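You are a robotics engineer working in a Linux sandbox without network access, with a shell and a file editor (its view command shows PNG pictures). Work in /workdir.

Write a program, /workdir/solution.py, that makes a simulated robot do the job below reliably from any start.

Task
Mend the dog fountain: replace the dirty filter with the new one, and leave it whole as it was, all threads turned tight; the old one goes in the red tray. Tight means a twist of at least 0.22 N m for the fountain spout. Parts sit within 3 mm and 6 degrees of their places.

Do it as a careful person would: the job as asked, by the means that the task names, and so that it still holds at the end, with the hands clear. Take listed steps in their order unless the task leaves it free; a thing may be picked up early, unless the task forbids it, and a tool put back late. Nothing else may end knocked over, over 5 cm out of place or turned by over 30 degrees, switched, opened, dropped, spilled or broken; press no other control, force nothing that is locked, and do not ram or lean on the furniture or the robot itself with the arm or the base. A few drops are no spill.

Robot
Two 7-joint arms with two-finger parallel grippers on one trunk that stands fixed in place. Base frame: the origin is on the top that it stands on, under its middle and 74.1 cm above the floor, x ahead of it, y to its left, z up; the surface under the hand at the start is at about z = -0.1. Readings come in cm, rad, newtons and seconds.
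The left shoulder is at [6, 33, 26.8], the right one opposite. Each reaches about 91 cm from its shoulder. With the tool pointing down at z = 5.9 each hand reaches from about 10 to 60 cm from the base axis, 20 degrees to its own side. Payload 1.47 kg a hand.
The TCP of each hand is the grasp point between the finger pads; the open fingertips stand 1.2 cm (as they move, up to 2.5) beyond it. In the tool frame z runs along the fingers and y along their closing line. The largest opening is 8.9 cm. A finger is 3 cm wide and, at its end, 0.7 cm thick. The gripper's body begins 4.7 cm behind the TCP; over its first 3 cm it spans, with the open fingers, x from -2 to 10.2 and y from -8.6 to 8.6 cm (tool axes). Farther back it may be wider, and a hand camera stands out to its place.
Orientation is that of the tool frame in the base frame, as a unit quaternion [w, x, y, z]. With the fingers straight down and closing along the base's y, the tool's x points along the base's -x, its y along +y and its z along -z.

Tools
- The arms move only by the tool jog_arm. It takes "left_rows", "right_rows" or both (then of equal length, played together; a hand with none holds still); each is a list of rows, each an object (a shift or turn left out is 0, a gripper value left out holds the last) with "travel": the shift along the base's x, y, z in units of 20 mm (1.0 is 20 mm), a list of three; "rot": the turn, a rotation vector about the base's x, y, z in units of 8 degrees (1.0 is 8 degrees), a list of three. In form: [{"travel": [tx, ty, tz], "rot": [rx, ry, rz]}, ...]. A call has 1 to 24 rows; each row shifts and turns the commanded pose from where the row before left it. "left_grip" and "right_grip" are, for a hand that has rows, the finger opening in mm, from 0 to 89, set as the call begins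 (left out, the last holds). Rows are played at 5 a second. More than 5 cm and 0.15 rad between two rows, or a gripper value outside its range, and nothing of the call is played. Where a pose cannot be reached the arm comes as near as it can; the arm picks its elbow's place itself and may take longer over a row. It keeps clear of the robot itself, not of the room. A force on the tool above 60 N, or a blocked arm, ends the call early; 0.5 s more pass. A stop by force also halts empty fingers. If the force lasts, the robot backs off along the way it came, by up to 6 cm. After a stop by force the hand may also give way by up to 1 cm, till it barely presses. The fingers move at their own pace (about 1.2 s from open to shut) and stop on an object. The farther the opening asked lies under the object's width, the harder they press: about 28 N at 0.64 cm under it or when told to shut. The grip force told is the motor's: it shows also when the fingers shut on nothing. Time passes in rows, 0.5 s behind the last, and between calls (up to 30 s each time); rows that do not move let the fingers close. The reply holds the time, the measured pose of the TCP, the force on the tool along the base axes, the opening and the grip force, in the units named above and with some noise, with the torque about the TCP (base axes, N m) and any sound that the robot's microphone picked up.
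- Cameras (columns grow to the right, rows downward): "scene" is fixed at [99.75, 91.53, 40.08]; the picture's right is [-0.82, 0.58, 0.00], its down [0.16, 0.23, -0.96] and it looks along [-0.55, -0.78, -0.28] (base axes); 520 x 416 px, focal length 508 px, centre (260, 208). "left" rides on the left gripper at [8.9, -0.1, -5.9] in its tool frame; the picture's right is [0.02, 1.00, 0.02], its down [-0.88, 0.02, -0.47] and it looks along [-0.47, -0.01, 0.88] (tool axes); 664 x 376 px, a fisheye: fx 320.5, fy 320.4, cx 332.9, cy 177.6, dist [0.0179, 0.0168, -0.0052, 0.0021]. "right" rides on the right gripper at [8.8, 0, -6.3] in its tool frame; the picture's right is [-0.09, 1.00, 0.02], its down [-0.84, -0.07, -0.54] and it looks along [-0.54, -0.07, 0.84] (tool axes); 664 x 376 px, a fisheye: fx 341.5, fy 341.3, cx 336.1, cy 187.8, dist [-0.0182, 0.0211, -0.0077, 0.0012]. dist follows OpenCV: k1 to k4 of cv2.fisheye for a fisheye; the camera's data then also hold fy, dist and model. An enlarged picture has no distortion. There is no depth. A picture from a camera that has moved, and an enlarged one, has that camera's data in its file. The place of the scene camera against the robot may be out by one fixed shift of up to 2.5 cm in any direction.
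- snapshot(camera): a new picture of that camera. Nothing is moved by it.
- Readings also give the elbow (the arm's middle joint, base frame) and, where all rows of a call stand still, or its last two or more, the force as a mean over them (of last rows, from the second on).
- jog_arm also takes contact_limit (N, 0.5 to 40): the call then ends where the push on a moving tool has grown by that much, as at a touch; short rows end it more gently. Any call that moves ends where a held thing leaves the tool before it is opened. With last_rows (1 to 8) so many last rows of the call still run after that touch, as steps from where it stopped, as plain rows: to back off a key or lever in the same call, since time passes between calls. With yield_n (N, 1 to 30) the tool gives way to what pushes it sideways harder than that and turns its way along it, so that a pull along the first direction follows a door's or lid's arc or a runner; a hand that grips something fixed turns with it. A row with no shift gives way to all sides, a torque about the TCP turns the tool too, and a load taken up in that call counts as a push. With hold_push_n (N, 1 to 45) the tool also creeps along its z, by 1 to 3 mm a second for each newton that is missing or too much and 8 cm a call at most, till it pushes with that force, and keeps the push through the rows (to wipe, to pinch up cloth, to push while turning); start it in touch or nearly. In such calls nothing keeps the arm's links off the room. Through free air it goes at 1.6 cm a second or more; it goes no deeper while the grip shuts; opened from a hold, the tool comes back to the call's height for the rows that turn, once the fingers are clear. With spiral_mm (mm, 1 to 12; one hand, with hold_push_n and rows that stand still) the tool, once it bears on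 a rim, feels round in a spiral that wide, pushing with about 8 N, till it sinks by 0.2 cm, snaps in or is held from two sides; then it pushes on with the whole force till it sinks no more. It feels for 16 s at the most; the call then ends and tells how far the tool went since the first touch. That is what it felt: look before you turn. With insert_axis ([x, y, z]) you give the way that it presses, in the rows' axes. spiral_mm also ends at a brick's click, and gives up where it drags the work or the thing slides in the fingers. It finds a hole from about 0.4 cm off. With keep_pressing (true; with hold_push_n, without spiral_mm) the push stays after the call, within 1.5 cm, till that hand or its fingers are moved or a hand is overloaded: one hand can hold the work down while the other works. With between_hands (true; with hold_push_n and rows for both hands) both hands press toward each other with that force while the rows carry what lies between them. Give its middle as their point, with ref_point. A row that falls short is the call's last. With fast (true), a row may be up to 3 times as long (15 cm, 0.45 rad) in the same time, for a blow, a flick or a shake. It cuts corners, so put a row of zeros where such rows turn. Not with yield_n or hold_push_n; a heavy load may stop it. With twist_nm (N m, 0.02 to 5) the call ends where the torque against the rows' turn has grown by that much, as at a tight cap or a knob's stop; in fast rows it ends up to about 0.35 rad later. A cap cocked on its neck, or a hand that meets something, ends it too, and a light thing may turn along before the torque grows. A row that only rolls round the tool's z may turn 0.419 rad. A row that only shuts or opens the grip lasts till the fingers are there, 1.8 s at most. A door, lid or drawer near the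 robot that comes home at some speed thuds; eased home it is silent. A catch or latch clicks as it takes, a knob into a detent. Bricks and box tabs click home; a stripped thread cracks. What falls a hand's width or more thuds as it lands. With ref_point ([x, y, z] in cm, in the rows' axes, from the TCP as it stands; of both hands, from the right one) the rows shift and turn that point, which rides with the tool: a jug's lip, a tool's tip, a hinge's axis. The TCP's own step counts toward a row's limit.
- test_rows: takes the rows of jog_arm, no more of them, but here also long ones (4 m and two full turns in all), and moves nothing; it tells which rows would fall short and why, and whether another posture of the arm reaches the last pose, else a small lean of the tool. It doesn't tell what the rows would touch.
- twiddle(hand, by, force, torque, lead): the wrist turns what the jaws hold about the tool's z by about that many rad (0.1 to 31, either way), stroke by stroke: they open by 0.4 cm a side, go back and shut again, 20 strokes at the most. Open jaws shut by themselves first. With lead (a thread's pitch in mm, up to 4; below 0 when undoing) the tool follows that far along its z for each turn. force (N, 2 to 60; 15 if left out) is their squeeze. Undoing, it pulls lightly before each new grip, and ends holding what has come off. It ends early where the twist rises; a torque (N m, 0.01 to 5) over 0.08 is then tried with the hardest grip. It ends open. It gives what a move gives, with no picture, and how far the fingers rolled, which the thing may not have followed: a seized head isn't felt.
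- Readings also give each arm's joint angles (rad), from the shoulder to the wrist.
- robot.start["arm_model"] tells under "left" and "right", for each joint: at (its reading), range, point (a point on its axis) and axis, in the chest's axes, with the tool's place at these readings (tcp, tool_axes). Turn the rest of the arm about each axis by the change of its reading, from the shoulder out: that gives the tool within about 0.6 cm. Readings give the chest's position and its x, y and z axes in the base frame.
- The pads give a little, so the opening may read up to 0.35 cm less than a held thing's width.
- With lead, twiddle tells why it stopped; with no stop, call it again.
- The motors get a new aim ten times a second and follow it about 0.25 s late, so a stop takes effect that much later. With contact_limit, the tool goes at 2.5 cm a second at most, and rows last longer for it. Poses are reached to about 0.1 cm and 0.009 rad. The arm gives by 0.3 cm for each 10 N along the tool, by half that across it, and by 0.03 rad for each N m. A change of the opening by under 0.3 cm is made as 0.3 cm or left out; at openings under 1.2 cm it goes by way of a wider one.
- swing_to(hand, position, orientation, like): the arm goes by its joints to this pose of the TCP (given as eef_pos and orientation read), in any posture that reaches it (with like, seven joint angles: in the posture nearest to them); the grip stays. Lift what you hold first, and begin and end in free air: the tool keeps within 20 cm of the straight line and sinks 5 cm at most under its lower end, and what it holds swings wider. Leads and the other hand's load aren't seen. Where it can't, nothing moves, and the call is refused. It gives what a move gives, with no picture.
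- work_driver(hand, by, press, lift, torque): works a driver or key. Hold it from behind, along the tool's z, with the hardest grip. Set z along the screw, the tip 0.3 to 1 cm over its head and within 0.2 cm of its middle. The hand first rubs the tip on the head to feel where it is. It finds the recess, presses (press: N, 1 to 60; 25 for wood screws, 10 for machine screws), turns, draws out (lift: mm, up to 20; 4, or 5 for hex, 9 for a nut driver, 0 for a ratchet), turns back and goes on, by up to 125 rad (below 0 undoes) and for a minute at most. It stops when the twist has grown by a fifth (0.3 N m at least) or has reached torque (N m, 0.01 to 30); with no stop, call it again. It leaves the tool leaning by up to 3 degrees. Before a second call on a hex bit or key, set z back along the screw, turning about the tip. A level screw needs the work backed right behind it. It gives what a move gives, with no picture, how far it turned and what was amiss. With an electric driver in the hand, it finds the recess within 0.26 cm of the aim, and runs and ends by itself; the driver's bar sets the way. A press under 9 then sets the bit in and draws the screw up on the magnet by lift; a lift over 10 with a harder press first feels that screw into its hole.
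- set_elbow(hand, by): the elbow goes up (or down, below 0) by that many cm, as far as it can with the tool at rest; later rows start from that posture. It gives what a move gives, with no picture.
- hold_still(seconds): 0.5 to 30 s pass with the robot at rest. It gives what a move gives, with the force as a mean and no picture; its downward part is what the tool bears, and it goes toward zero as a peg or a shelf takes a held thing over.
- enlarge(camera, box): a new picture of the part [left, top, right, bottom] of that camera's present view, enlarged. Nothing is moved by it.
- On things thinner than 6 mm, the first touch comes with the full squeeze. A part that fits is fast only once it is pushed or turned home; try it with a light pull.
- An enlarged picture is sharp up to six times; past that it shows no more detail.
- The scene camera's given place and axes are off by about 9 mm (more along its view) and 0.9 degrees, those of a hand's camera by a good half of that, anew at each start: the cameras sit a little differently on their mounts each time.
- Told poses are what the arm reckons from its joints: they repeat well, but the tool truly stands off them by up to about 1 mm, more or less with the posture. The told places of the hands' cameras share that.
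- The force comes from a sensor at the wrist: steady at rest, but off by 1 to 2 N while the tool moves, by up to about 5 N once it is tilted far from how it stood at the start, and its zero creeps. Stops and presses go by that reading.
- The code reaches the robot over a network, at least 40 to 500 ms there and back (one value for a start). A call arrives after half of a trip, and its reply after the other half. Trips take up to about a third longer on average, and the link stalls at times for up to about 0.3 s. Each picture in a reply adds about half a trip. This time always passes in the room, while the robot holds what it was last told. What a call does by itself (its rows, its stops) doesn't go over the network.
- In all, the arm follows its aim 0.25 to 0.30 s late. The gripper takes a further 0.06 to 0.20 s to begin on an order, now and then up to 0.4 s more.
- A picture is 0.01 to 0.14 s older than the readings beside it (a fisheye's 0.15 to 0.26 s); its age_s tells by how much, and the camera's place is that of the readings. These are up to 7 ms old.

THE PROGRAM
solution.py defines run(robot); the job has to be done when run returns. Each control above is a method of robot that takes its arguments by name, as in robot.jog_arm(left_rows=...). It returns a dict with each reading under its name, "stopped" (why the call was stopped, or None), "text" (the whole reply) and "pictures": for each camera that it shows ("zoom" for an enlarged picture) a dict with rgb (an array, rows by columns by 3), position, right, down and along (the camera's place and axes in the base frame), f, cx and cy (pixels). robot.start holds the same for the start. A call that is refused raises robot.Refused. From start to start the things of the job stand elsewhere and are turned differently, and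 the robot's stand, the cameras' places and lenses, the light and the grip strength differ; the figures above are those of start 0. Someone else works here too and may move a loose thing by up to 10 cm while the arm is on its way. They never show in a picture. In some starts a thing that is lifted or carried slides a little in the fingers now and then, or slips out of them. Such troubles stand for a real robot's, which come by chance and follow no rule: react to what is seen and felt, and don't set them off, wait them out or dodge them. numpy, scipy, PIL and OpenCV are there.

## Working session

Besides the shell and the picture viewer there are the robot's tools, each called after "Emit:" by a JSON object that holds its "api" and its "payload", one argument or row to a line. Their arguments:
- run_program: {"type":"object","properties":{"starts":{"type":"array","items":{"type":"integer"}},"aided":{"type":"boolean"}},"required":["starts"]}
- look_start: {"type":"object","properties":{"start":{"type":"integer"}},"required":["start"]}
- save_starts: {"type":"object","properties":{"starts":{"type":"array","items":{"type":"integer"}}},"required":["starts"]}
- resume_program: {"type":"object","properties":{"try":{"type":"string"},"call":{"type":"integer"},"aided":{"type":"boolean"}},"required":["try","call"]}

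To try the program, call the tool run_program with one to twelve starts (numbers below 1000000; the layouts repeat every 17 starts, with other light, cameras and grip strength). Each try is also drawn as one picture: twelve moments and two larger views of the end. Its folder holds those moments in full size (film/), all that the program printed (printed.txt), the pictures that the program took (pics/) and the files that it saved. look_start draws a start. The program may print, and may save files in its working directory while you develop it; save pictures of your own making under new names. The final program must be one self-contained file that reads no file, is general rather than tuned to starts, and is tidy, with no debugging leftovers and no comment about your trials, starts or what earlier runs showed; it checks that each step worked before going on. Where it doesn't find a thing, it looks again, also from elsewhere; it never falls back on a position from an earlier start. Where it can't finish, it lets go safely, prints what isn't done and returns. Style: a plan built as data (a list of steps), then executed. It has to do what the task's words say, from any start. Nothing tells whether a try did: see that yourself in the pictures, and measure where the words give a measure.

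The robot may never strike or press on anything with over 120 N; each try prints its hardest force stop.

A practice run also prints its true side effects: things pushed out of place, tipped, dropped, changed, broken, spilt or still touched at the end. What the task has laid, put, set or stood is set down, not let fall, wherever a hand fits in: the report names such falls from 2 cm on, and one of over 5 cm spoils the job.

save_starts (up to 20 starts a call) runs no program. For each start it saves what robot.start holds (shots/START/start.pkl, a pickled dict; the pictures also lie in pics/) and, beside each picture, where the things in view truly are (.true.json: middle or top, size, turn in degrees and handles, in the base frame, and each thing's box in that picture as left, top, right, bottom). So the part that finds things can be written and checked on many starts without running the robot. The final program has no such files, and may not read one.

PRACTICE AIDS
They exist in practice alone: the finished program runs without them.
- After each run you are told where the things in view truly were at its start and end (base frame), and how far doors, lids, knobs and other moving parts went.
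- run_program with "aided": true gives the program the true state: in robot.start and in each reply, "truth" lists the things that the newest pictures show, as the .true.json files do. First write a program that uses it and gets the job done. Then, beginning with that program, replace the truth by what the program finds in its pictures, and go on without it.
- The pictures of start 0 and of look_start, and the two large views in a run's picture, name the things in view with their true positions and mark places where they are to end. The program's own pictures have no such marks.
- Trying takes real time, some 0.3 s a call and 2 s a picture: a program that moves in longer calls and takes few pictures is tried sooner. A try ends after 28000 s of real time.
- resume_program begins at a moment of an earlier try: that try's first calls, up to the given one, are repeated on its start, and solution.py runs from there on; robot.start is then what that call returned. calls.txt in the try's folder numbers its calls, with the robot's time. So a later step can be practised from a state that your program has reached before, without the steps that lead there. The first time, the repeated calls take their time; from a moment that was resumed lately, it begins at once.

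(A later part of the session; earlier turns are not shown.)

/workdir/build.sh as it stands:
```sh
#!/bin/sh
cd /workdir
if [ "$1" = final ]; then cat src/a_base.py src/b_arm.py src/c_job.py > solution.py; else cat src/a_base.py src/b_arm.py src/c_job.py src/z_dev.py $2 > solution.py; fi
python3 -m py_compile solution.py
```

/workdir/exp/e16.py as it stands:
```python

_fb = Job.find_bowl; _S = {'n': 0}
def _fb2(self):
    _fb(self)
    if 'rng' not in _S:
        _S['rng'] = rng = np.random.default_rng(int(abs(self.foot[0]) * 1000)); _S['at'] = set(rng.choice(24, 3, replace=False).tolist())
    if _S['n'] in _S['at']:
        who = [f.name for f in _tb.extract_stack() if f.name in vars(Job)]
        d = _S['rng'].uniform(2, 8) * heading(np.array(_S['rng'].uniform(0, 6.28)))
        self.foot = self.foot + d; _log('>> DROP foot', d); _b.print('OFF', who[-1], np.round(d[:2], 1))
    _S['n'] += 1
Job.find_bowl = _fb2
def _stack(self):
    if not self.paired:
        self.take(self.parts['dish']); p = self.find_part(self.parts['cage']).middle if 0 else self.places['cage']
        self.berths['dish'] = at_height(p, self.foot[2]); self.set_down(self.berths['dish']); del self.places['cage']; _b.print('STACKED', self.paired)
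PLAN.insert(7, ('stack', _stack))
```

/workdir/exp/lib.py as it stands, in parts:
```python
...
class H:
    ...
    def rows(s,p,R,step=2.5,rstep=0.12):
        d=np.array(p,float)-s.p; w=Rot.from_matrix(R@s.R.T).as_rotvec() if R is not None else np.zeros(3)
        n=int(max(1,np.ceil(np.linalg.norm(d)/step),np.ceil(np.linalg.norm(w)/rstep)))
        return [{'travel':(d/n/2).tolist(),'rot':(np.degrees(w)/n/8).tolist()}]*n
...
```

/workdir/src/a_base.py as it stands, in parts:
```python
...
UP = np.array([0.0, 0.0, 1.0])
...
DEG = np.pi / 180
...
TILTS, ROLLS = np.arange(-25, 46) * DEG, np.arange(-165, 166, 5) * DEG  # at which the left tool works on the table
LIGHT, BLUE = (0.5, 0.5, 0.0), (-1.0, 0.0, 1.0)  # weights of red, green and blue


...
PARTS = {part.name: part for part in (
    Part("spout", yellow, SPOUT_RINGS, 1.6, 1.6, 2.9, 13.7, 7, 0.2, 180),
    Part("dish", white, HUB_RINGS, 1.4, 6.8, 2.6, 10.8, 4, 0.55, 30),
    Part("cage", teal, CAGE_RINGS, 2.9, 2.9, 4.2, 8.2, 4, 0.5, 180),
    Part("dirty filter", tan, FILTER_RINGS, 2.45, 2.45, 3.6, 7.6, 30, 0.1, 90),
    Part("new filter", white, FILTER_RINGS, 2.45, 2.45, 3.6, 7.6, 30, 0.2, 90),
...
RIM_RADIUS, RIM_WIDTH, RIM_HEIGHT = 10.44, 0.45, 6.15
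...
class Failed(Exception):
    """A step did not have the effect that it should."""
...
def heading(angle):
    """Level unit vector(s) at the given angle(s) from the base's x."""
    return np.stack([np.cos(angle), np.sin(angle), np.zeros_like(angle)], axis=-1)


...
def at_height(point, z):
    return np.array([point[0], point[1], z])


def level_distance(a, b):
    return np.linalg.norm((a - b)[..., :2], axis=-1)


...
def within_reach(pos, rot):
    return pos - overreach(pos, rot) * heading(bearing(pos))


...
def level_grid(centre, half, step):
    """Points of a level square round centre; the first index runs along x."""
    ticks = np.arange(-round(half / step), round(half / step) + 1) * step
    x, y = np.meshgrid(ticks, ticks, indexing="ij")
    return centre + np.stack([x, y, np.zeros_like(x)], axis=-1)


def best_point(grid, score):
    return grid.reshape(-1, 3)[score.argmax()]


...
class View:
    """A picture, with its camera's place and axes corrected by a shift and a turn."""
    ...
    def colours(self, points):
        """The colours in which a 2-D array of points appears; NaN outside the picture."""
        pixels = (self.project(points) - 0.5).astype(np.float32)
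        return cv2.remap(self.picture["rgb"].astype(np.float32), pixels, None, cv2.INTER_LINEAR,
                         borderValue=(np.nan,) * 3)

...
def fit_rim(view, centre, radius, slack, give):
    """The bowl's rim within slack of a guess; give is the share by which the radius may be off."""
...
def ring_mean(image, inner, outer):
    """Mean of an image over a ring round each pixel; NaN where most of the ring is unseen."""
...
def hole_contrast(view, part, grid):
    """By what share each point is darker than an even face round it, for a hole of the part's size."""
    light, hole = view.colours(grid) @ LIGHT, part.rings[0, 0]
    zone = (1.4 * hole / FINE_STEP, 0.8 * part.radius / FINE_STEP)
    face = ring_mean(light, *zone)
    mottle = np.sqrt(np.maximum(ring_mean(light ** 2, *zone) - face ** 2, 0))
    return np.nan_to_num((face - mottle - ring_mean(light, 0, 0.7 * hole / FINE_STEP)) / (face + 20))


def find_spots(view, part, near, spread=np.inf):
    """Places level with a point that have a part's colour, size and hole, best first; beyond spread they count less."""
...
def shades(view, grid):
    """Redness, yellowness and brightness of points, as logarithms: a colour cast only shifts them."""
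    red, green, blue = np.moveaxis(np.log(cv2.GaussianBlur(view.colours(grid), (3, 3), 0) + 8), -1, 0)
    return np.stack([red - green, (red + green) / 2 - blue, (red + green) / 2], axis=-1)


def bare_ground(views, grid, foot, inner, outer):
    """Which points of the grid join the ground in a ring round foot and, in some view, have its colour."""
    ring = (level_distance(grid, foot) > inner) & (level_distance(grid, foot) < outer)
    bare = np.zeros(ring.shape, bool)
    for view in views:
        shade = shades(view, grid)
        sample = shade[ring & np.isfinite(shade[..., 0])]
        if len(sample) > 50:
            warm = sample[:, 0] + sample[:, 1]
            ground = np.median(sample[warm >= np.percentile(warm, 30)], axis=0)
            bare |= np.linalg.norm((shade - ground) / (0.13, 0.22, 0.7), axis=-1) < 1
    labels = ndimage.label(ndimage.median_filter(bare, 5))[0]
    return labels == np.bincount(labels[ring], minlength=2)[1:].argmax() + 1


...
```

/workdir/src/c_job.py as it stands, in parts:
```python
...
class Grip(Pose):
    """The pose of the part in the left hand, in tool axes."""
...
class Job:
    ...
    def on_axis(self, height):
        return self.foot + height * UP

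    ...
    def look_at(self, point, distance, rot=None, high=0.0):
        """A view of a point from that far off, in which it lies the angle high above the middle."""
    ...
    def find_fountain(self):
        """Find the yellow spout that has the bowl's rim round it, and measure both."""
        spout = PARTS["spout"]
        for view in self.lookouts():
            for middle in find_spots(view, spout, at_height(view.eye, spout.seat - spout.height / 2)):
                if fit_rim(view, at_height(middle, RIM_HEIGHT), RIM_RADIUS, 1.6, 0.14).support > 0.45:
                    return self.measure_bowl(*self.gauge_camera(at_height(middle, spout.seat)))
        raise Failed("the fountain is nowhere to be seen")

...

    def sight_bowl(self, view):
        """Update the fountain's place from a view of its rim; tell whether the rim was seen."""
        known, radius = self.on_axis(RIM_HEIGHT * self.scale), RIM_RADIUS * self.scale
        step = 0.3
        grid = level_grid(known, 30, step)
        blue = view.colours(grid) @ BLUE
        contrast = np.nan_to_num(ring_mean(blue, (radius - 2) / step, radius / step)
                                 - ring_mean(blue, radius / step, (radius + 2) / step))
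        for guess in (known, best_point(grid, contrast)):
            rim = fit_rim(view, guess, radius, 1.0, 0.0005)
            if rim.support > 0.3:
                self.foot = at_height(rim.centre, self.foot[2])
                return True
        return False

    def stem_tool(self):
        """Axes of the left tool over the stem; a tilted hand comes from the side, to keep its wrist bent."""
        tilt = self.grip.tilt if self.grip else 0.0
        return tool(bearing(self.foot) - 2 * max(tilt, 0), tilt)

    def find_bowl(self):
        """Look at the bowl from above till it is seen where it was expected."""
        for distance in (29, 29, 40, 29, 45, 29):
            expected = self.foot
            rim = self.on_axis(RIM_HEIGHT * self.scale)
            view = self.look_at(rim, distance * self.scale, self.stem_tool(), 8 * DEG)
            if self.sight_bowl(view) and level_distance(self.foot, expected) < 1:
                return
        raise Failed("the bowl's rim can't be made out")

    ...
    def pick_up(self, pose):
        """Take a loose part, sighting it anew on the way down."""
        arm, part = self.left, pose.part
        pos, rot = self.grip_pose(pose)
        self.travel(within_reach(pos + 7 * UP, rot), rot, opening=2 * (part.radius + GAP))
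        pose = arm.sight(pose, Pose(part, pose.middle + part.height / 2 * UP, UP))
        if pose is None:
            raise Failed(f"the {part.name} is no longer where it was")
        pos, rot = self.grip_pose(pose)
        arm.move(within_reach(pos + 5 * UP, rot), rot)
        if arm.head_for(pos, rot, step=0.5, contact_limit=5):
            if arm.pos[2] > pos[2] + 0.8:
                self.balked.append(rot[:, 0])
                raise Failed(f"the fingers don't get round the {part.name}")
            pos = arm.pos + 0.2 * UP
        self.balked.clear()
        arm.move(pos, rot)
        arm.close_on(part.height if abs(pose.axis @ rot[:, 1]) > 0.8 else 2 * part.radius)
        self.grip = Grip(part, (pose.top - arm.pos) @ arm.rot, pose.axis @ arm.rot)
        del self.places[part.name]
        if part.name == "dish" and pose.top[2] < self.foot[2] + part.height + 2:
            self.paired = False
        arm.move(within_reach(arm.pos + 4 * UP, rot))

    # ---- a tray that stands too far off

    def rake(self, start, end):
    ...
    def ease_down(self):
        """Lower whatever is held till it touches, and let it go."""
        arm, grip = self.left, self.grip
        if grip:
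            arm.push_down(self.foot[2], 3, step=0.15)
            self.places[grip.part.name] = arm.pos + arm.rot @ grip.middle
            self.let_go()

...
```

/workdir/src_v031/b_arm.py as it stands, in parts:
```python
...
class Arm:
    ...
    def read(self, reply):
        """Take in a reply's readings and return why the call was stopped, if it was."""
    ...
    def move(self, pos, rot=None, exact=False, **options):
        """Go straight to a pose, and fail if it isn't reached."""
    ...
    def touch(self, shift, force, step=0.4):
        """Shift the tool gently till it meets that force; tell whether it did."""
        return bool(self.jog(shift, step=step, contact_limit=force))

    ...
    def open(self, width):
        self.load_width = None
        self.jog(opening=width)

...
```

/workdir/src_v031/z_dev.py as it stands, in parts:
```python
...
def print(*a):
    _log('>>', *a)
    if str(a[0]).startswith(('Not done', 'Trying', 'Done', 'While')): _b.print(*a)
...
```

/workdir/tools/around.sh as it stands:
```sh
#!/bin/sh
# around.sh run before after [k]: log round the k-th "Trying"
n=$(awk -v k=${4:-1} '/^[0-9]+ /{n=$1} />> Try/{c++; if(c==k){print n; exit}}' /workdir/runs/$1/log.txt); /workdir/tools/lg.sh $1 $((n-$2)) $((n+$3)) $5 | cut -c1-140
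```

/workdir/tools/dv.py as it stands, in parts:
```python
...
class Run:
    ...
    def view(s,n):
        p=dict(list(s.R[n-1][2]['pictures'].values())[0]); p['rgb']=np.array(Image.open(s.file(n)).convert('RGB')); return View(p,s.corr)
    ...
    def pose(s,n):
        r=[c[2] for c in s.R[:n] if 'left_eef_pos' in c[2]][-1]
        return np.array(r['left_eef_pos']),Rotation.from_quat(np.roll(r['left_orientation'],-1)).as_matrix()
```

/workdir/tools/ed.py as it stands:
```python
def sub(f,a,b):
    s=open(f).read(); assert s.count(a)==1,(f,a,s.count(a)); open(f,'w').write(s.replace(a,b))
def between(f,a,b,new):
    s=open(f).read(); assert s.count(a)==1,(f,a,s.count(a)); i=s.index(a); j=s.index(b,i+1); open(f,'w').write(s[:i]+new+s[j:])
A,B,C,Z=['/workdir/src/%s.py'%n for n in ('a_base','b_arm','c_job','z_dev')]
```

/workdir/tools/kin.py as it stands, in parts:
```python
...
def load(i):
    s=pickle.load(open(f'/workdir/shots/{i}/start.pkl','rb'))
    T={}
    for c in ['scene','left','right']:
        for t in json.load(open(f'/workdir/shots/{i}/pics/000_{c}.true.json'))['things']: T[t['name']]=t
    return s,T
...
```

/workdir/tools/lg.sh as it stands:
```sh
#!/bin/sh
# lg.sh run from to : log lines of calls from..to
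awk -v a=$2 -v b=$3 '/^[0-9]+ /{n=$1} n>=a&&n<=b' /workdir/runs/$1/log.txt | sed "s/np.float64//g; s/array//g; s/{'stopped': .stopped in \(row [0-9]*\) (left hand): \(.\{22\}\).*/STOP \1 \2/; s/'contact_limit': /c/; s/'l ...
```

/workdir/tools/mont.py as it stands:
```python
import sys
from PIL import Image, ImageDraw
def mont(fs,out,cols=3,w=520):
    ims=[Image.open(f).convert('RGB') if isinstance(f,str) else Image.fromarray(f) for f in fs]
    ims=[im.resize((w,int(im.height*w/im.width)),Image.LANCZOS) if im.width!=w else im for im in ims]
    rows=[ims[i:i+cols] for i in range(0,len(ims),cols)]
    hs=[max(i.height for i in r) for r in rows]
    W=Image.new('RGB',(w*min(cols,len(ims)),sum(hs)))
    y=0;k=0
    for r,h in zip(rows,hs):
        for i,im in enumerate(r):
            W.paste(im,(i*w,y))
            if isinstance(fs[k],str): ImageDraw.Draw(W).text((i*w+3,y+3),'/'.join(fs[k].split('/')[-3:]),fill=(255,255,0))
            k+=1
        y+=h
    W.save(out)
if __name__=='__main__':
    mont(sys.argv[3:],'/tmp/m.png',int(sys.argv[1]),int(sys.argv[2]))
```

Emit:
{"api": "run_program", "payload": {
  "starts": [52,55,57,58,59,61,62,63,67],
  "aided": true
}}

```text
start 52: the program ran to its end; ended at 1161 s after 570 calls; force stops 0; side effects: none; picture: runs/034_start52/film.png
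truly, at the start (base frame, cm): fountain bowl middle [43.9, 20.5, 6.4], turned 149.0 degrees; new filter middle [72.4, -5.5, 1.9], turned 113.0 degrees; filter cage middle [43.9, 20.5, 6.1], turned 149.0 degrees; drinking dish middle [43.9, 20.5, 9.7], turned 149.0 degrees; fountain spout middle [43.9, 20.5, 12.9], turned 81.0 degrees; dirty filter middle [43.9, 20.5, 5.8], turned 149.0 degrees; fountain scrap top [9.2, 13.8, -0.1], turned -176.0 degrees; dog fountain leaflet middle [33.3, -10.0, 12.8], turned 169.0 degrees
truly, at the end (base frame, cm): fountain bowl middle [44.7, 20.1, 6.4], turned 150.0 degrees; new filter middle [44.7, 20.1, 5.8], turned 21.0 degrees; filter cage middle [44.7, 20.1, 6.1], turned 149.0 degrees; drinking dish middle [44.6, 20.0, 9.7], turned -126.0 degrees; fountain spout middle [44.7, 20.1, 12.7], turned 41.0 degrees; dirty filter middle [9.3, 14.0, 1.9], turned 16.0 degrees; fountain scrap top [9.2, 13.8, -0.1], turned -176.0 degrees; yellow t-shirt middle [41.3, -33.8, 2.7], its own corners (two of the hem, then the upper outer ends) [[42.5, -25.9, -0.3], [41.8, -33.2, -0.3], [30.6, -36.5, -0.4], [50.0, -30.0, -0.4]], the middle of its top edge [37.4, -41.5, 0.0], 20% lying open; dog fountain leaflet middle [33.3, -10.0, 12.8], turned 169.0 degrees
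STACKED True
OFF put_on_stem [ 1.5 -5.7]
Trying to fit the new filter: the new filter sits -1.6 cm off its height
Trying to fit the dish: the dish sits -0.6 cm off its height
OFF feel_top [0.8 5.4]
OFF steady_bowl [2.6 1.2]
Done: the new filter is in, the spout is tight and the old filter is in the red tray.

start 55: the program ran to its end; ended at 378 s after 197 calls; force stops 2, the hardest at 85 N; side effects: none; picture: runs/034_start55/film.png
truly, at the start (base frame, cm): fountain bowl middle [49.5, 21.1, 5.8], turned 172.0 degrees; new filter middle [83.9, 10.2, 1.3], turned 125.0 degrees; filter cage middle [49.5, 21.1, 5.5], turned 172.0 degrees; drinking dish middle [49.5, 21.1, 9.1], turned 172.0 degrees; fountain spout middle [49.5, 21.1, 12.1], turned 43.0 degrees; dirty filter middle [49.5, 21.1, 5.2], turned 172.0 degrees; fountain scrap top [27.9, 15.0, -0.5], turned -151.0 degrees; dog fountain leaflet middle [49.1, -9.4, 12.3], turned 173.0 degrees; yellow t-shirt middle [53.2, -32.0, 2.2], its own corners (two of the hem, then the upper outer ends) [[53.9, -24.1, -0.8], [53.7, -31.4, -0.8], [42.7, -35.4, -0.8], [61.6, -27.7, -0.8]], the middle of its top edge [49.7, -39.9, -0.4], 20% lying open; red tray middle [27.9, 15.0, 0.9], turned -151.0 degrees
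truly, at the end (base frame, cm): fountain bowl middle [14.2, -6.8, 5.8], turned 100.0 degrees; new filter middle [83.9, 10.2, 1.3], turned 125.0 degrees; filter cage middle [14.1, -6.7, 5.5], turned 97.0 degrees; drinking dish middle [14.1, -6.8, 9.1], turned 99.0 degrees; fountain spout middle [14.2, -6.8, 12.1], turned -69.0 degrees; dirty filter middle [14.2, -6.8, 5.2], turned 100.0 degrees; fountain scrap top [28.5, 15.4, -0.5], turned -150.0 degrees; red tray middle [28.5, 15.4, 0.9], turned -150.0 degrees; yellow t-shirt middle [53.2, -32.0, 2.2], its own corners (two of the hem, then the upper outer ends) [[53.9, -24.1, -0.8], [53.7, -31.4, -0.8], [42.7, -35.4, -0.8], [61.6, -27.7, -0.8]], the middle of its top edge [49.7, -39.9, -0.4], 20% lying open; dog fountain leaflet middle [49.0, -10.3, 12.3], turned 176.0 degrees
OFF steady_bowl [-2.2  0.6]
Trying to unscrew the spout: the right hand did not get to its place (stopped in row 8 (right hand): the force on the tool changed by as much as was asked; the commanded pose now lies on the row's line, as far along as the tool got)
OFF steady_bowl [-1.3 -6.5]
Trying to unscrew the spout: the right fingers stopped at 0.0 cm, not at 0.9
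Trying to unscrew the spout: the bowl's rim can't be made out
Trying to unscrew the spout: the right fingers stopped at 0.0 cm, not at 0.9
Trying to unscrew the spout: the bowl's rim can't be made out
Trying to unscrew the spout: the left hand did not get to its place (stopped in row 7 (left hand): the arm was blocked; the commanded pose is now the measured one)
Trying to unscrew the spout: the left hand did not get to its place (stopped in row 2 (left hand): the force on the tool passed its limit at 79 N (the readings are from after the stop); the commanded pose is now the measured one)
Trying to unscrew the spout: the left hand did not get to its place (stopped in row 6 (left hand): the force on the tool passed its limit at 85 N (the readings are from after the stop); the commanded pose is now the measured one)
While letting go: the left hand did not get to its place (stopped in row 3 (left hand): the arm was blocked (hand on something outside); the commanded pose is now the measured one)
Not done: unscrew the spout; take the dish off; take the cage off; put the dirty filter in the red tray; stack; fit the new filter; fit the cage; fit the dish; fit the spout; screw the spout tight; push the parts tray back if it was drawn; take the hands away

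start 57: the program ran to its end; ended at 881 s after 413 calls; force stops 0; side effects: none; picture: runs/034_start57/film.png
truly, at the start (base frame, cm): fountain bowl middle [49.9, 18.2, 6.8], turned 130.0 degrees; new filter middle [86.8, 1.9, 2.2], turned 102.0 degrees; filter cage middle [49.9, 18.2, 6.4], turned 130.0 degrees; drinking dish middle [49.9, 18.2, 10.1], turned 130.0 degrees; fountain spout middle [49.9, 18.2, 13.0], turned 130.0 degrees; dirty filter middle [49.9, 18.2, 6.1], turned 130.0 degrees; fountain scrap top [14.1, 11.0, 0.4], turned 172.0 degrees; dog fountain leaflet middle [52.0, -12.7, 13.2], turned 177.0 degrees; red tray middle [14.1, 11.0, 1.8], turned 172.0 degrees
truly, at the end (base frame, cm): fountain bowl middle [49.6, 18.9, 6.8], turned 128.0 degrees; new filter middle [47.1, 24.8, 2.6], turned 90.0 degrees; filter cage middle [65.2, 4.8, 2.2], turned 122.0 degrees; drinking dish middle [65.3, 4.7, 5.8], turned 116.0 degrees; fountain spout middle [69.9, 20.1, 1.5], turned 21.0 degrees; dirty filter middle [14.2, 10.9, 2.3], turned -12.0 degrees; fountain scrap top [14.1, 11.0, 0.4], turned 172.0 degrees; dog fountain leaflet middle [52.0, -12.7, 13.2], turned 177.0 degrees
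STACKED True
OFF feel_top [-1.7  7.7]
Trying to fit the new filter: the new filter sits -1.5 cm off its height
OFF feel_top [-2.   5.5]
Trying to fit the new filter: the new filter sits -1.3 cm off its height
Trying to fit the new filter: the fingers don't get round the new filter
Trying to fit the new filter: the fingers don't get round the new filter
Trying to fit the new filter: the fingers don't get round the new filter
Trying to fit the new filter: the fingers don't get round the new filter
Trying to fit the new filter: the fingers don't get round the new filter
Trying to fit the new filter: the fingers don't get round the new filter
Not done: fit the new filter; fit the cage; fit the dish; fit the spout; screw the spout tight; push the parts tray back if it was drawn; take the hands away

start 58: the program ran to its end; ended at 605 s after 335 calls; force stops 0; side effects: none; picture: runs/034_start58/film.png
truly, at the start (base frame, cm): fountain bowl middle [51.1, 14.8, 5.6], turned 137.0 degrees; new filter middle [78.1, 2.8, 1.7], turned -60.0 degrees; filter cage middle [51.1, 14.8, 5.3], turned 137.0 degrees; drinking dish middle [51.1, 14.8, 8.5], turned 137.0 degrees; fountain spout middle [51.1, 14.8, 11.2], turned 64.0 degrees; dirty filter middle [51.1, 14.8, 5.0], turned 137.0 degrees; fountain scrap top [16.8, 18.2, 0.0], turned -174.0 degrees; dog fountain leaflet middle [32.9, -13.8, 12.9], turned 168.0 degrees; red tray middle [16.8, 18.2, 1.3], turned -174.0 degrees
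truly, at the end (base frame, cm): fountain bowl middle [52.1, 14.6, 5.6], turned 135.0 degrees; new filter middle [52.1, 14.6, 5.0], turned -93.0 degrees; filter cage middle [52.1, 14.5, 5.3], turned 135.0 degrees; drinking dish middle [52.1, 14.5, 8.5], turned 135.0 degrees; fountain spout middle [52.1, 14.6, 11.0], turned 73.0 degrees; dirty filter middle [17.2, 18.4, 1.7], turned 85.0 degrees; fountain scrap top [16.8, 18.2, 0.0], turned -174.0 degrees; dog fountain leaflet middle [32.9, -13.8, 12.9], turned 168.0 degrees; yellow t-shirt middle [44.1, -38.8, 2.8], its own corners (two of the hem, then the upper outer ends) [[45.5, -31.0, -0.2], [44.7, -38.2, -0.2], [33.4, -41.3, -0.3], [52.9, -35.3, -0.3]], the middle of its top edge [40.0, -46.5, 0.1], 20% lying open
OFF steady_bowl [4.3 1.1]
Done: the new filter is in, the spout is tight and the old filter is in the red tray.

start 59: the program ran to its end; ended at 651 s after 363 calls; force stops 0; side effects: none; picture: runs/034_start59/film.png
truly, at the start (base frame, cm): fountain bowl middle [47.4, 16.2, 5.4], turned -163.0 degrees; new filter middle [89.8, 10.8, 1.5], turned -14.0 degrees; filter cage middle [47.4, 16.2, 5.1], turned -163.0 degrees; drinking dish middle [47.4, 16.2, 8.3], turned -163.0 degrees; fountain spout middle [47.4, 16.2, 10.8], turned -163.0 degrees; dirty filter middle [47.4, 16.2, 4.8], turned -163.0 degrees; fountain scrap top [21.4, 5.8, -0.2], turned 154.0 degrees; dog fountain leaflet middle [55.6, -10.4, 12.7], turned -179.0 degrees; red tray middle [21.4, 5.8, 1.2], turned 154.0 degrees
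truly, at the end (base frame, cm): fountain bowl middle [48.1, 15.8, 5.4], turned -166.0 degrees; new filter middle [48.1, 15.8, 4.8], turned -105.0 degrees; filter cage middle [48.1, 15.8, 5.1], turned -168.0 degrees; drinking dish middle [48.1, 15.8, 8.3], turned -168.0 degrees; fountain spout middle [48.1, 15.8, 10.8], turned 111.0 degrees; dirty filter middle [21.4, 5.8, 1.5], turned 106.0 degrees; fountain scrap top [21.4, 5.8, -0.2], turned 154.0 degrees
OFF steady_bowl [ 0.9 -2.5]
Trying to screw the spout tight: the right hand did not get to its place (stopped in row 8 (right hand): the force on the tool changed by as much as was asked; the commanded pose now lies on the row's line, as far along as the tool got)
OFF steady_bowl [-6.2 -3.5]
Trying to screw the spout tight: the right fingers stopped at 0.0 cm, not at 0.9
Done: the new filter is in, the spout is tight and the old filter is in the red tray.

start 61: the program ran to its end; ended at 301 s after 154 calls; force stops 2, the hardest at 87 N; side effects: fountain bowl hangs over the edge; fountain spout was turned back after it was tightened; picture: runs/034_start61/film.png
truly, at the start (base frame, cm): fountain bowl middle [50.3, 13.3, 5.7], turned -164.0 degrees; new filter middle [80.5, -1.1, 1.8], turned 138.0 degrees; filter cage middle [50.3, 13.3, 5.5], turned -164.0 degrees; drinking dish middle [50.3, 13.3, 8.6], turned -164.0 degrees; fountain spout middle [50.3, 13.3, 11.4], turned 85.0 degrees; dirty filter middle [50.3, 13.3, 5.2], turned -164.0 degrees; fountain scrap top [17.5, 13.0, 0.1], turned 172.0 degrees; dog fountain leaflet middle [44.4, -12.3, 13.0], turned 168.0 degrees; red tray middle [17.5, 13.0, 1.4], turned 172.0 degrees; yellow t-shirt middle [46.5, -37.1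, 2.9], its own corners (two of the hem, then the upper outer ends) [[47.6, -29.3, -0.1], [47.0, -36.5, -0.1], [35.9, -40.0, -0.2], [55.1, -33.3, -0.2]], the middle of its top edge [42.6, -44.9, 0.2], 20% lying open
truly, at the end (base frame, cm): fountain bowl middle [34.3, 35.1, 5.7], turned -101.0 degrees; new filter middle [80.5, -1.1, 1.8], turned 138.0 degrees; filter cage middle [34.2, 35.1, 5.5], turned -96.0 degrees; drinking dish middle [34.2, 35.1, 8.6], turned -96.0 degrees; fountain spout middle [34.3, 35.1, 11.4], turned -129.0 degrees; dirty filter middle [34.3, 35.1, 5.2], turned -101.0 degrees; fountain scrap top [16.6, 12.8, 0.1], turned 172.0 degrees; dog fountain leaflet middle [44.3, -14.6, 13.0], turned 173.0 degrees; yellow t-shirt middle [46.5, -37.1, 2.9], its own corners (two of the hem, then the upper outer ends) [[47.6, -29.3, -0.1], [47.0, -36.5, -0.1], [35.9, -40.0, -0.2], [55.1, -33.3, -0.2]], the middle of its top edge [42.6, -44.9, 0.2], 20% lying open
OFF steady_bowl [5.7 3.8]
Trying to unscrew the spout: the left fingers stopped at 0.0 cm, not at 3.0
Trying to unscrew the spout: the left hand did not get to its place (stopped in row 3 (left hand): the force on the tool passed its limit at 77 N (the readings are from after the stop); the commanded pose is now the measured one)
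Trying to unscrew the spout: the left hand did not get to its place (out of reach)
Trying to unscrew the spout: the left hand did not get to its place (stopped in row 2 (left hand): the force on the tool passed its limit at 87 N (the readings are from after the stop); the commanded pose is now the measured one)
Trying to unscrew the spout: the left hand did not get to its place (stopped in row 3 (left hand): the arm was blocked (hand on something outside); the commanded pose is now the measured one)
Trying to unscrew the spout: the left hand did not get to its place (stopped in row 3 (left hand): the arm was blocked; the commanded pose is now the measured one)
Trying to unscrew the spout: the left hand did not get to its place (out of reach)
Trying to unscrew the spout: the left hand did not get to its place (stopped in row 6 (left hand): the held thing left the tool; the commanded pose is now the measured one)
While letting go: the left hand did not get to its place (out of reach)
Not done: unscrew the spout; take the dish off; take the cage off; put the dirty filter in the red tray; stack; fit the new filter; fit the cage; fit the dish; fit the spout; screw the spout tight; push the parts tray back if it was drawn; take the hands away

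start 62: the program ran to its end; ended at 735 s after 383 calls; force stops 0; side effects: none; picture: runs/034_start62/film.png
truly, at the start (base frame, cm): fountain bowl middle [48.8, 27.8, 6.0], turned -173.0 degrees; new filter middle [77.4, 28.3, 1.9], turned 72.0 degrees; filter cage middle [48.8, 27.8, 5.7], turned -173.0 degrees; drinking dish middle [48.8, 27.8, 8.9], turned -173.0 degrees; fountain spout middle [48.8, 27.8, 11.6], turned -81.0 degrees; dirty filter middle [48.8, 27.8, 5.4], turned -173.0 degrees; fountain scrap top [17.5, 12.4, 0.3], turned -164.0 degrees; dog fountain leaflet middle [52.4, -0.7, 13.1], turned -167.0 degrees; yellow t-shirt middle [64.3, -22.7, 3.0], its own corners (two of the hem, then the upper outer ends) [[62.3, -15.1, 0.0], [64.5, -22.0, 0.0], [55.6, -29.5, -0.1], [70.7, -15.9, -0.1]], the middle of its top edge [63.7, -31.4, 0.3], 20% lying open; red tray middle [17.5, 12.4, 1.7], turned -164.0 degrees
truly, at the end (base frame, cm): fountain bowl middle [49.4, 28.4, 6.0], turned -177.0 degrees; new filter middle [49.4, 28.4, 5.4], turned -125.0 degrees; filter cage middle [49.3, 28.4, 5.7], turned -176.0 degrees; drinking dish middle [49.3, 28.4, 8.9], turned -176.0 degrees; fountain spout middle [49.4, 28.4, 11.6], turned 154.0 degrees; dirty filter middle [17.5, 12.4, 2.0], turned 57.0 degrees; fountain scrap top [17.5, 12.4, 0.3], turned -164.0 degrees; dog fountain leaflet middle [52.4, -0.7, 13.1], turned -167.0 degrees
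OFF put_on_stem [ 1.  -4.6]
Trying to fit the dish: the dish does not come to rest at its height
OFF steady_bowl [-1.3  4.5]
Trying to screw the spout tight: the left fingers stopped at 0.0 cm, not at 3.1
Done: the new filter is in, the spout is tight and the old filter is in the red tray.

start 63: the program ran to its end; ended at 1317 s after 719 calls; force stops 0; side effects: none; picture: runs/034_start63/film.png
truly, at the start (base frame, cm): fountain bowl middle [54.5, 16.4, 6.4], turned 168.0 degrees; new filter middle [88.5, 5.5, 1.9], turned 30.0 degrees; filter cage middle [54.5, 16.4, 6.1], turned 168.0 degrees; drinking dish middle [54.5, 16.4, 9.7], turned 168.0 degrees; fountain spout middle [54.5, 16.4, 12.8], turned 108.0 degrees; dirty filter middle [54.5, 16.4, 5.8], turned 168.0 degrees; fountain scrap top [20.3, 7.5, 0.0], turned 162.0 degrees; dog fountain leaflet middle [55.5, -8.5, 12.9], turned 176.0 degrees; red tray middle [20.3, 7.5, 1.3], turned 162.0 degrees
truly, at the end (base frame, cm): fountain bowl middle [53.2, 16.7, 6.4], turned 169.0 degrees; new filter middle [53.2, 16.7, 5.8], turned -55.0 degrees; filter cage middle [53.1, 16.8, 6.1], turned 175.0 degrees; drinking dish middle [53.3, 16.8, 9.7], turned 19.0 degrees; fountain spout middle [53.2, 16.7, 12.6], turned 59.0 degrees; dirty filter middle [20.4, 7.5, 1.9], turned 93.0 degrees; fountain scrap top [20.3, 7.5, 0.0], turned 162.0 degrees; dog fountain leaflet middle [55.5, -8.5, 12.9], turned 176.0 degrees
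OFF steady_bowl [-2.2 -3.6]
Trying to put the dirty filter in the red tray: the right fingers stopped at 0.0 cm, not at 0.9
Trying to put the dirty filter in the red tray: the right fingers stopped at 0.0 cm, not at 0.9
Trying to put the dirty filter in the red tray: the right fingers stopped at 0.0 cm, not at 0.9
STACKED True
Trying to fit the dish: the dish sits -0.7 cm off its height
OFF feel_top [-1.4 -7.4]
Trying to fit the dish: the dish sits -1.4 cm off its height
OFF feel_top [-1.4  7.7]
Trying to fit the dish: the dish does not come to rest at its height
Trying to fit the dish: the dish does not come to rest at its height
Trying to fit the dish: the dish does not come to rest at its height
Trying to fit the dish: the dish sits -1.5 cm off its height
Done: the new filter is in, the spout is tight and the old filter is in the red tray.

start 67: the program ran to its end; ended at 992 s after 476 calls; force stops 0; side effects: none; picture: runs/034_start67/film.png
truly, at the start (base frame, cm): fountain bowl middle [52.1, 27.0, 6.3], turned 152.0 degrees; new filter middle [83.6, 12.6, 2.1], turned 77.0 degrees; filter cage middle [52.1, 27.0, 6.0], turned 152.0 degrees; drinking dish middle [52.1, 27.0, 9.4], turned 152.0 degrees; fountain spout middle [52.1, 27.0, 12.3], turned 31.0 degrees; dirty filter middle [52.1, 27.0, 5.7], turned 152.0 degrees; fountain scrap top [16.3, 15.4, 0.3], turned -166.0 degrees; dog fountain leaflet middle [52.0, -2.9, 13.1], turned -179.0 degrees; red tray middle [16.3, 15.4, 1.7], turned -166.0 degrees
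truly, at the end (base frame, cm): fountain bowl middle [50.9, 27.8, 6.3], turned 154.0 degrees; new filter middle [49.3, 33.7, 3.1], turned -139.0 degrees; filter cage middle [33.0, 15.8, 2.0], turned 129.0 degrees; drinking dish middle [33.1, 15.9, 5.4], turned -14.0 degrees; fountain spout middle [69.8, 35.3, 1.3], turned -75.0 degrees; dirty filter middle [16.3, 15.5, 2.1], turned 118.0 degrees; fountain scrap top [16.3, 15.4, 0.3], turned -166.0 degrees; dog fountain leaflet middle [52.0, -2.9, 13.1], turned -179.0 degrees
OFF steady_bowl [-2.3 -5.2]
Trying to put the dirty filter in the red tray: the right fingers stopped at 0.0 cm, not at 0.9
OFF feel_top [-2.6  5.4]
STACKED True
Trying to fit the new filter: the bowl's rim can't be made out
Trying to fit the new filter: the new filter sits -1.6 cm off its height
Trying to fit the new filter: the new filter sits -1.7 cm off its height
Trying to fit the new filter: the new filter sits -1.3 cm off its height
OFF feel_top [5.6 3.6]
Trying to fit the new filter: the fingers don't get round the new filter
Trying to fit the new filter: the fingers don't get round the new filter
Trying to fit the new filter: the fingers don't get round the new filter
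Trying to fit the new filter: the fingers don't get round the new filter
Not done: fit the new filter; fit the cage; fit the dish; fit the spout; screw the spout tight; push the parts tray back if it was drawn; take the hands away
```

```bash
cd /workdir && f(){ awk '/^[0-9]+ /{n=$1} /   foot|DROP|Trying|T fountain bowl/{print n,$0}' runs/$1/log.txt | sed 's/  */ /g; s/ scale.*//; s/ \[-*[0-9.]*, [0-9.]*\]$//' | cut -c1-80 | sed -n "$2"; }; f 034_start61 '1,18p'; echo; f 034_start55 '5,30p'
```

```text
1 T fountain bowl [50.3, 13.3, 5.7] 0 -164.0
23 foot [50.32 13.35 -0.3 ]
35 foot [50.36 13.35 -0.3 ]
39 foot [50.32 13.35 -0.3 ]
42 T fountain bowl [50.5, 13.0, 5.7] 0 -166.0
44 foot [50.55 13.06 -0.3 ]
44 >> DROP foot [5.75 3.8 0. ]
49 >> Trying to unscrew the spout: the left fingers stopped at 0.0 cm, not at 3.
64 foot [55.97 17.17 -0.3 ]
86 T fountain bowl [50.4, 13.1, 9.7] 0 -166.0
87 T fountain bowl [50.4, 13.0, 13.3] 0 -166.0
88 T fountain bowl [33.2, 21.8, 13.3] 1 -124.0
89 T fountain bowl [34.8, 21.0, 5.7] 0 -124.0
90 T fountain bowl [34.4, 21.1, 5.7] 0 -124.0
90 >> Trying to unscrew the spout: the left hand did not get to its place (stopp
91 T fountain bowl [34.2, 21.3, 15.7] 0 -124.0
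94 T fountain bowl [34.2, 21.2, 33.5] 1 -124.0
95 T fountain bowl [47.6, 22.2, 33.5] 9 -78.0

39 >> DROP foot [-2.2 0.62 0. ]
41 >> Trying to unscrew the spout: the right hand did not get to its place (stop
54 foot [49.54 21.21 -0.85]
58 foot [49.51 21.18 -0.85]
58 >> DROP foot [-1.27 -6.52 0. ]
61 >> Trying to unscrew the spout: the right fingers stopped at 0.0 cm, not at 0
78 foot [46.12 12.7 -0.85]
92 foot [44.05 12.72 -0.85]
92 >> Trying to unscrew the spout: the bowl's rim can't be made out
103 foot [43.32 12.59 -0.85]
109 foot [41.79 13.77 -0.85]
112 >> Trying to unscrew the spout: the right fingers stopped at 0.0 cm, not at 
133 foot [35.48 12.18 -0.85]
133 >> Trying to unscrew the spout: the bowl's rim can't be made out
141 foot [34.87 12.18 -0.85]
160 T fountain bowl [49.5, 21.1, 9.7] 0 172.0
161 T fountain bowl [49.6, 21.1, 14.1] 0 172.0
162 T fountain bowl [65.6, 9.0, 13.9] 2 130.0
163 T fountain bowl [66.7, 8.6, 5.8] 0 128.0
163 >> Trying to unscrew the spout: the left hand did not get to its place (stop
164 T fountain bowl [66.6, 8.6, 16.2] 0 128.0
167 T fountain bowl [64.2, 9.6, 32.1] 1 128.0
168 T fountain bowl [47.6, 22.2, 32.0] 8 166.0
169 T fountain bowl [33.0, 7.9, 32.1] 2 108.0
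170 T fountain bowl [15.8, 3.0, 16.2] 2 107.0
171 T fountain bowl [16.3, 1.5, 5.8] 0 106.0
```

```bash
cd /workdir && cat > /tmp/v.py <<'E'
exec(open('tools/dv.py').read())
rng=np.random.default_rng(0); rows=[]; DATA=[]
for s in range(200,212):
    r=Run(f'031_start{s}'); n=0; last=0; top=''
    for l in r.log.splitlines():
        m=re.match(r'(\d+) snapshot',l)
        if m: last=int(m[1])
        m=re.match(r'== (.*)',l)
        if m: top=m[1]
        m=re.match(r'\s+== (put_on_stem|feel_top|steady_bowl|lift_off)',l)
        if m: ctx=m[1]
        m=re.match(r'   foot \[(.*?)\] scale \S+ corr $',l)
        if m:
            foot=np.array(m[1].split(),float); v=r.view(last); known=foot+RIM_HEIGHT*r.scale*UP; radius=RIM_RADIUS*r.scale
            DATA.append((s,last,top+' '+ctx,v.picture,r.corr,known,r.scale))
            t=fit_rim(v,known,radius,1.0,0.0005).support
            f=max(fit_rim(v,known+rng.uniform(3,10)*heading(np.array(rng.uniform(0,6.3))),radius,1.0,0.0005).support for _ in range(4))
            step=0.3; grid=level_grid(known,30,step); blue=v.colours(grid)@BLUE
            c=np.nan_to_num(ring_mean(blue,(radius-2)/step,radius/step)-ring_mean(blue,radius/step,(radius+2)/step))
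            rows.append((top+' '+ctx,t,f,np.linalg.norm(best_point(grid,c)-known)))
pickle.dump(DATA,open('/tmp/rims.pkl','wb'))
for k in sorted({x[0] for x in rows}):
    a=np.array([x[1:] for x in rows if x[0]==k]); print(k,len(a),'true min/med',a[:,0].min().round(2),np.median(a[:,0]).round(2),'false med/max',np.median(a[:,1]).round(2),a[:,1].max().round(2),'blue err max',a[:,2].max().round(1),'gap',(a[:,0]-a[:,1]).min().round(2))
E
python3 /tmp/v.py
```

```text
discard dirty filter steady_bowl 36 true min/med 0.9 0.99 false med/max 0.56 0.75 blue err max 0.0 gap 0.25
fit cage feel_top 5 true min/med 0.97 1.0 false med/max 0.54 0.57 blue err max 0.0 gap 0.42
fit cage put_on_stem 5 true min/med 0.78 0.79 false med/max 0.47 0.58 blue err max 0.0 gap 0.28
fit dish feel_top 12 true min/med 0.94 1.0 false med/max 0.59 0.74 blue err max 0.0 gap 0.26
fit dish put_on_stem 12 true min/med 0.32 0.47 false med/max 0.63 0.75 blue err max 0.0 gap -0.31
fit new filter feel_top 12 true min/med 0.97 1.0 false med/max 0.58 0.64 blue err max 0.0 gap 0.36
fit new filter put_on_stem 12 true min/med 0.79 0.84 false med/max 0.57 0.64 blue err max 0.0 gap 0.19
fit spout feel_top 12 true min/med 0.97 1.0 false med/max 0.55 0.72 blue err max 0.0 gap 0.28
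fit spout put_on_stem 12 true min/med 0.86 0.94 false med/max 0.62 0.69 blue err max 0.0 gap 0.24
lay_aside cage lift_off 5 true min/med 0.97 1.0 false med/max 0.51 0.57 blue err max 0.0 gap 0.4
lay_aside dish lift_off 12 true min/med 1.0 1.0 false med/max 0.57 0.65 blue err max 0.0 gap 0.35
lay_aside spout steady_bowl 36 true min/med 0.89 1.0 false med/max 0.54 0.69 blue err max 0.0 gap 0.25
tighten spout steady_bowl 36 true min/med 0.88 0.99 false med/max 0.53 0.74 blue err max 0.0 gap 0.22
```

```bash
cd /workdir && cat > /tmp/v.py <<'E'
exec(open('tools/dv.py').read())
def con(v,near,radius,half=30):
    step=0.3; grid=level_grid(near,half+radius+2,step); blue=-shades(v,grid)[...,1]-shades(v,grid)[...,0]/2
    c=np.nan_to_num(ring_mean(blue,(radius-2)/step,radius/step)-ring_mean(blue,radius/step,(radius+2)/step)); c[level_distance(grid,near)>half]=0
    return grid,c
rows=[]
for s,n,k,p,corr,known,sc in pickle.load(open('/tmp/rims.pkl','rb')):
    v=View(p,corr); g,c=con(v,known+np.array([3.1,-4.05,0]),RIM_RADIUS*sc,16); b=best_point(g,c); rim=fit_rim(v,b,RIM_RADIUS*sc,0.5,0.0005)
    rows.append(('dish put' in k,c.max(),c[level_distance(g,known)>4].max(),np.linalg.norm(b-known),np.linalg.norm(rim.centre-known),rim.support))
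a=np.array(rows)
for d in (0,1): print(d,'true,false,err,rimerr,sup\n',np.percentile(a[a[:,0]==d,1:],[0,50,100],axis=0).round(3))
out=[]
for d in sorted(glob.glob('runs/03[124]_*')+glob.glob('runs/02[79]_*')):
    r=Run(d[5:]); r.corr=np.zeros(6); v=r.view(r.shots[0]); sp=PARTS['spout']; o=[]
    for m in find_spots(v,sp,at_height(v.eye,sp.seat-sp.height/2)):
        g,c=con(v,at_height(m,RIM_HEIGHT),RIM_RADIUS,2); o.append((level_distance(m,r.foot)<3,c.max()))
    out.append((o[0][0],max(c for t,c in o if t),max([c for t,c in o if not t]+[0])))
a=np.array(out); print(len(a),a[:,0].mean(),np.percentile(a[:,1:],[0,50,100],axis=0))
E
python3 /tmp/v.py
```

```text
0 true,false,err,rimerr,sup
 [[0.44 0.07 0.18 0.   0.78]
 [0.68 0.12 0.25 0.   1.  ]
 [0.9  0.26 0.25 0.01 1.  ]]
1 true,false,err,rimerr,sup
 [[0.17 0.06 0.18 0.   0.32]
 [0.3  0.1  0.18 0.01 0.47]
 [0.47 0.18 0.25 0.02 0.62]]
57 1.0 [[0.32 0.  ]
 [0.59 0.07]
 [0.92 0.19]]
```

```bash
cd /workdir && cat > /tmp/v2.py <<'E'
exec(open('/tmp/v.py').read().split('rows=[]')[0])
L=[]
for s,n,k,p,corr,known,sc in pickle.load(open('/tmp/rims.pkl','rb')):
    if 'dish put' in k:
        v=View(p,corr); g,c=con(v,known,RIM_RADIUS*sc,16); radius=RIM_RADIUS*sc; step=.3
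        blue=v.colours(g)@BLUE; c2=np.nan_to_num(ring_mean(blue,(radius-2)/step,radius/step)-ring_mean(blue,radius/step,(radius+2)/step)); far=(level_distance(g,known)>4)&(level_distance(g,known)<16)
        print(s,sc,c.max().round(2),c[far].max().round(2),c2.max().round(1),c2[far].max().round(1)); L.append((c.max(),p['rgb']))
L.sort(key=lambda x:x[0]); Image.fromarray(np.hstack([L[0][1],L[-1][1]])).resize((1000,283)).save('/tmp/a.png')
E
python3 /tmp/v2.py
```

```text
200 0.938 0.41 0.13 60.0 18.5
201 0.931 0.41 0.15 51.7 16.8
202 0.966 0.31 0.09 43.5 10.9
203 1.003 0.3 0.11 56.2 20.8
204 0.934 0.24 0.07 42.9 12.0
205 1.078 0.21 0.07 27.6 8.7
206 0.956 0.25 0.11 31.7 10.8
207 0.979 0.36 0.13 59.7 20.3
208 1.05 0.27 0.07 38.6 10.1
209 1.041 0.33 0.11 50.2 16.0
210 1.064 0.17 0.05 23.6 7.5
211 0.925 0.48 0.18 78.8 27.7
```

View /tmp/a.png

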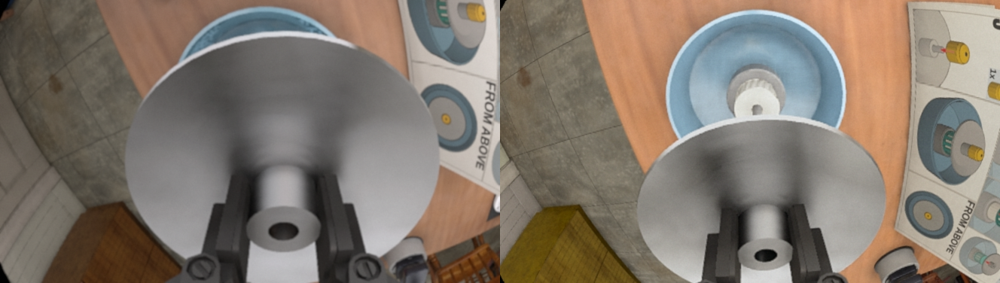

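```bash
cd /workdir && python3 - <<'E'
exec(open('tools/ed.py').read())
sub(A,'''LIGHT, BLUE = (0.5, 0.5, 0.0), (-1.0, 0.0, 1.0)  # weights of red, green and blue
''','')
sub(A,'light, hole = view.colours(grid) @ LIGHT, part.rings[0, 0]','light, hole = view.colours(grid)[..., :2].mean(axis=-1), part.rings[0, 0]')
sub(A,'''def bare_ground(''','''def blue_disc(view, near, radius, slack):
    """The circle within slack of a point that is bluest inside against outside: its centre and contrast."""
    step = 0.3
    grid = level_grid(near, slack + radius + 2, step)
    blue = shades(view, grid) @ (-0.5, -1, 0)
    inside, outside = (ring_mean(blue, edge / step, (edge + 2) / step) for edge in (radius - 2, radius))
    contrast = np.nan_to_num(inside - outside) * (level_distance(grid, near) <= slack)
    return best_point(grid, contrast), contrast.max()


def bare_ground(''')
sub(C,"if fit_rim(view, at_height(middle, RIM_HEIGHT), RIM_RADIUS, 1.6, 0.14).support > 0.45:","if blue_disc(view, at_height(middle, RIM_HEIGHT), RIM_RADIUS, 2)[1] > 0.22:")
between(C,'    def sight_bowl(self, view):','    def stem_tool(self):','')
between(C,'''        for distance in (29, 29, 40, 29, 45, 29):''','''        raise Failed("the bowl's rim can't''','''        radius = RIM_RADIUS * self.scale
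        for distance, high in 2 * [(29, 11)] + [(42, 17), (29, 11), (29, 20), (29, 20)]:
            expected = self.on_axis(RIM_HEIGHT * self.scale)
            view = self.look_at(expected, distance * self.scale, self.stem_tool(), high * DEG)
            centre, contrast = blue_disc(view, expected, radius, 16)
            rim = fit_rim(view, centre, radius, 0.8, 0.0005)
            if contrast > 0.12 and rim.support > 0.2:
                self.foot = at_height(rim.centre, self.foot[2])
                if level_distance(rim.centre, expected) < 1:
                    return
''')
sub(C,'''        self.grip = Grip(part, (pose.top - arm.pos) @ arm.rot, pose.axis @ arm.rot)
        del self.places[part.name]
        if part.name == "dish" and pose.top[2] < self.foot[2] + part.height + 2:
            self.paired = False
        arm.move(within_reach(arm.pos + 4 * UP, rot))
''','''        self.grip = Grip(part, (pose.top - arm.pos) @ arm.rot, pose.axis @ arm.rot)
        if arm.touch(within_reach(arm.pos + 4 * UP, rot) - arm.pos, 6, step=0.5):
            self.ease_down()
            raise Failed(f"the {part.name} is held fast")
        del self.places[part.name]
        if part.name == "dish" and pose.top[2] < self.foot[2] + part.height + 2:
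            self.paired = False
''')
E
cat > /tmp/v3.py <<'E'
exec(open('tools/dv.py').read())
rows=[]; rng=np.random.default_rng(0)
for s,n,k,p,corr,known,sc in pickle.load(open('/tmp/rims.pkl','rb')):
    v=View(p,corr); b,c=blue_disc(v,known+at_height(rng.uniform(-8,8,2),0),RIM_RADIUS*sc,16); rim=fit_rim(v,b,RIM_RADIUS*sc,0.8,0.0005)
    rows.append((c,np.linalg.norm(rim.centre-known),rim.support))
print(np.percentile(rows,[0,50,100],axis=0))
E
python3 /tmp/v3.py; grep -c "Trying" runs/034_start67/log.txt;  tools/around.sh 034_start63 3 0 6 | grep -v "T new\|T dirty"
```

```text
[[0.17 0.   0.32]
 [0.68 0.   1.  ]
 [0.9  0.01 1.  ]]
9
481 887.5 jog l {c4} [52.74 18.59 16.07] F [0.3 0.1 -2.1] w 2.88 STOP row 3 the force on the tool 
      T fountain bowl [55.1 16.2 6.4] 0 170.0 [-0.4 13.2]
      T filter cage [55.1 16.2 6.1] 0 169.0 [3.8 8.3]
      T drinking dish [52.7 18.7 14.1] 23 147.0 [9.4 18.7]
482 888.8 jog l {'hold_push_n': 4 'insert_axis': [0 0 -1]} [52.78 18.66 15.62] F [0.0 0.2 -1.7] w 2.88 
      T drinking dish [52.7 18.7 13.6] 23 147.0 [9.0 18.3]
483 890.0 jog l {c4} [52.77 18.63 15.6] F [0.1 0.2 -2.1] w 2.88 STOP row 2 the force on the tool 
484 891.2 jog l {'hold_push_n': 4 'insert_axis': [0 0 -1]} [52.77 18.65 15.49] F [-2.2 1.2 3.6] w 2.88 
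>> Trying to fit the dish: the dish does not come to rest at its height
== recover
```

```bash
cd /workdir && ./build.sh dev exp/e16.py
```

```text
(no output)
```

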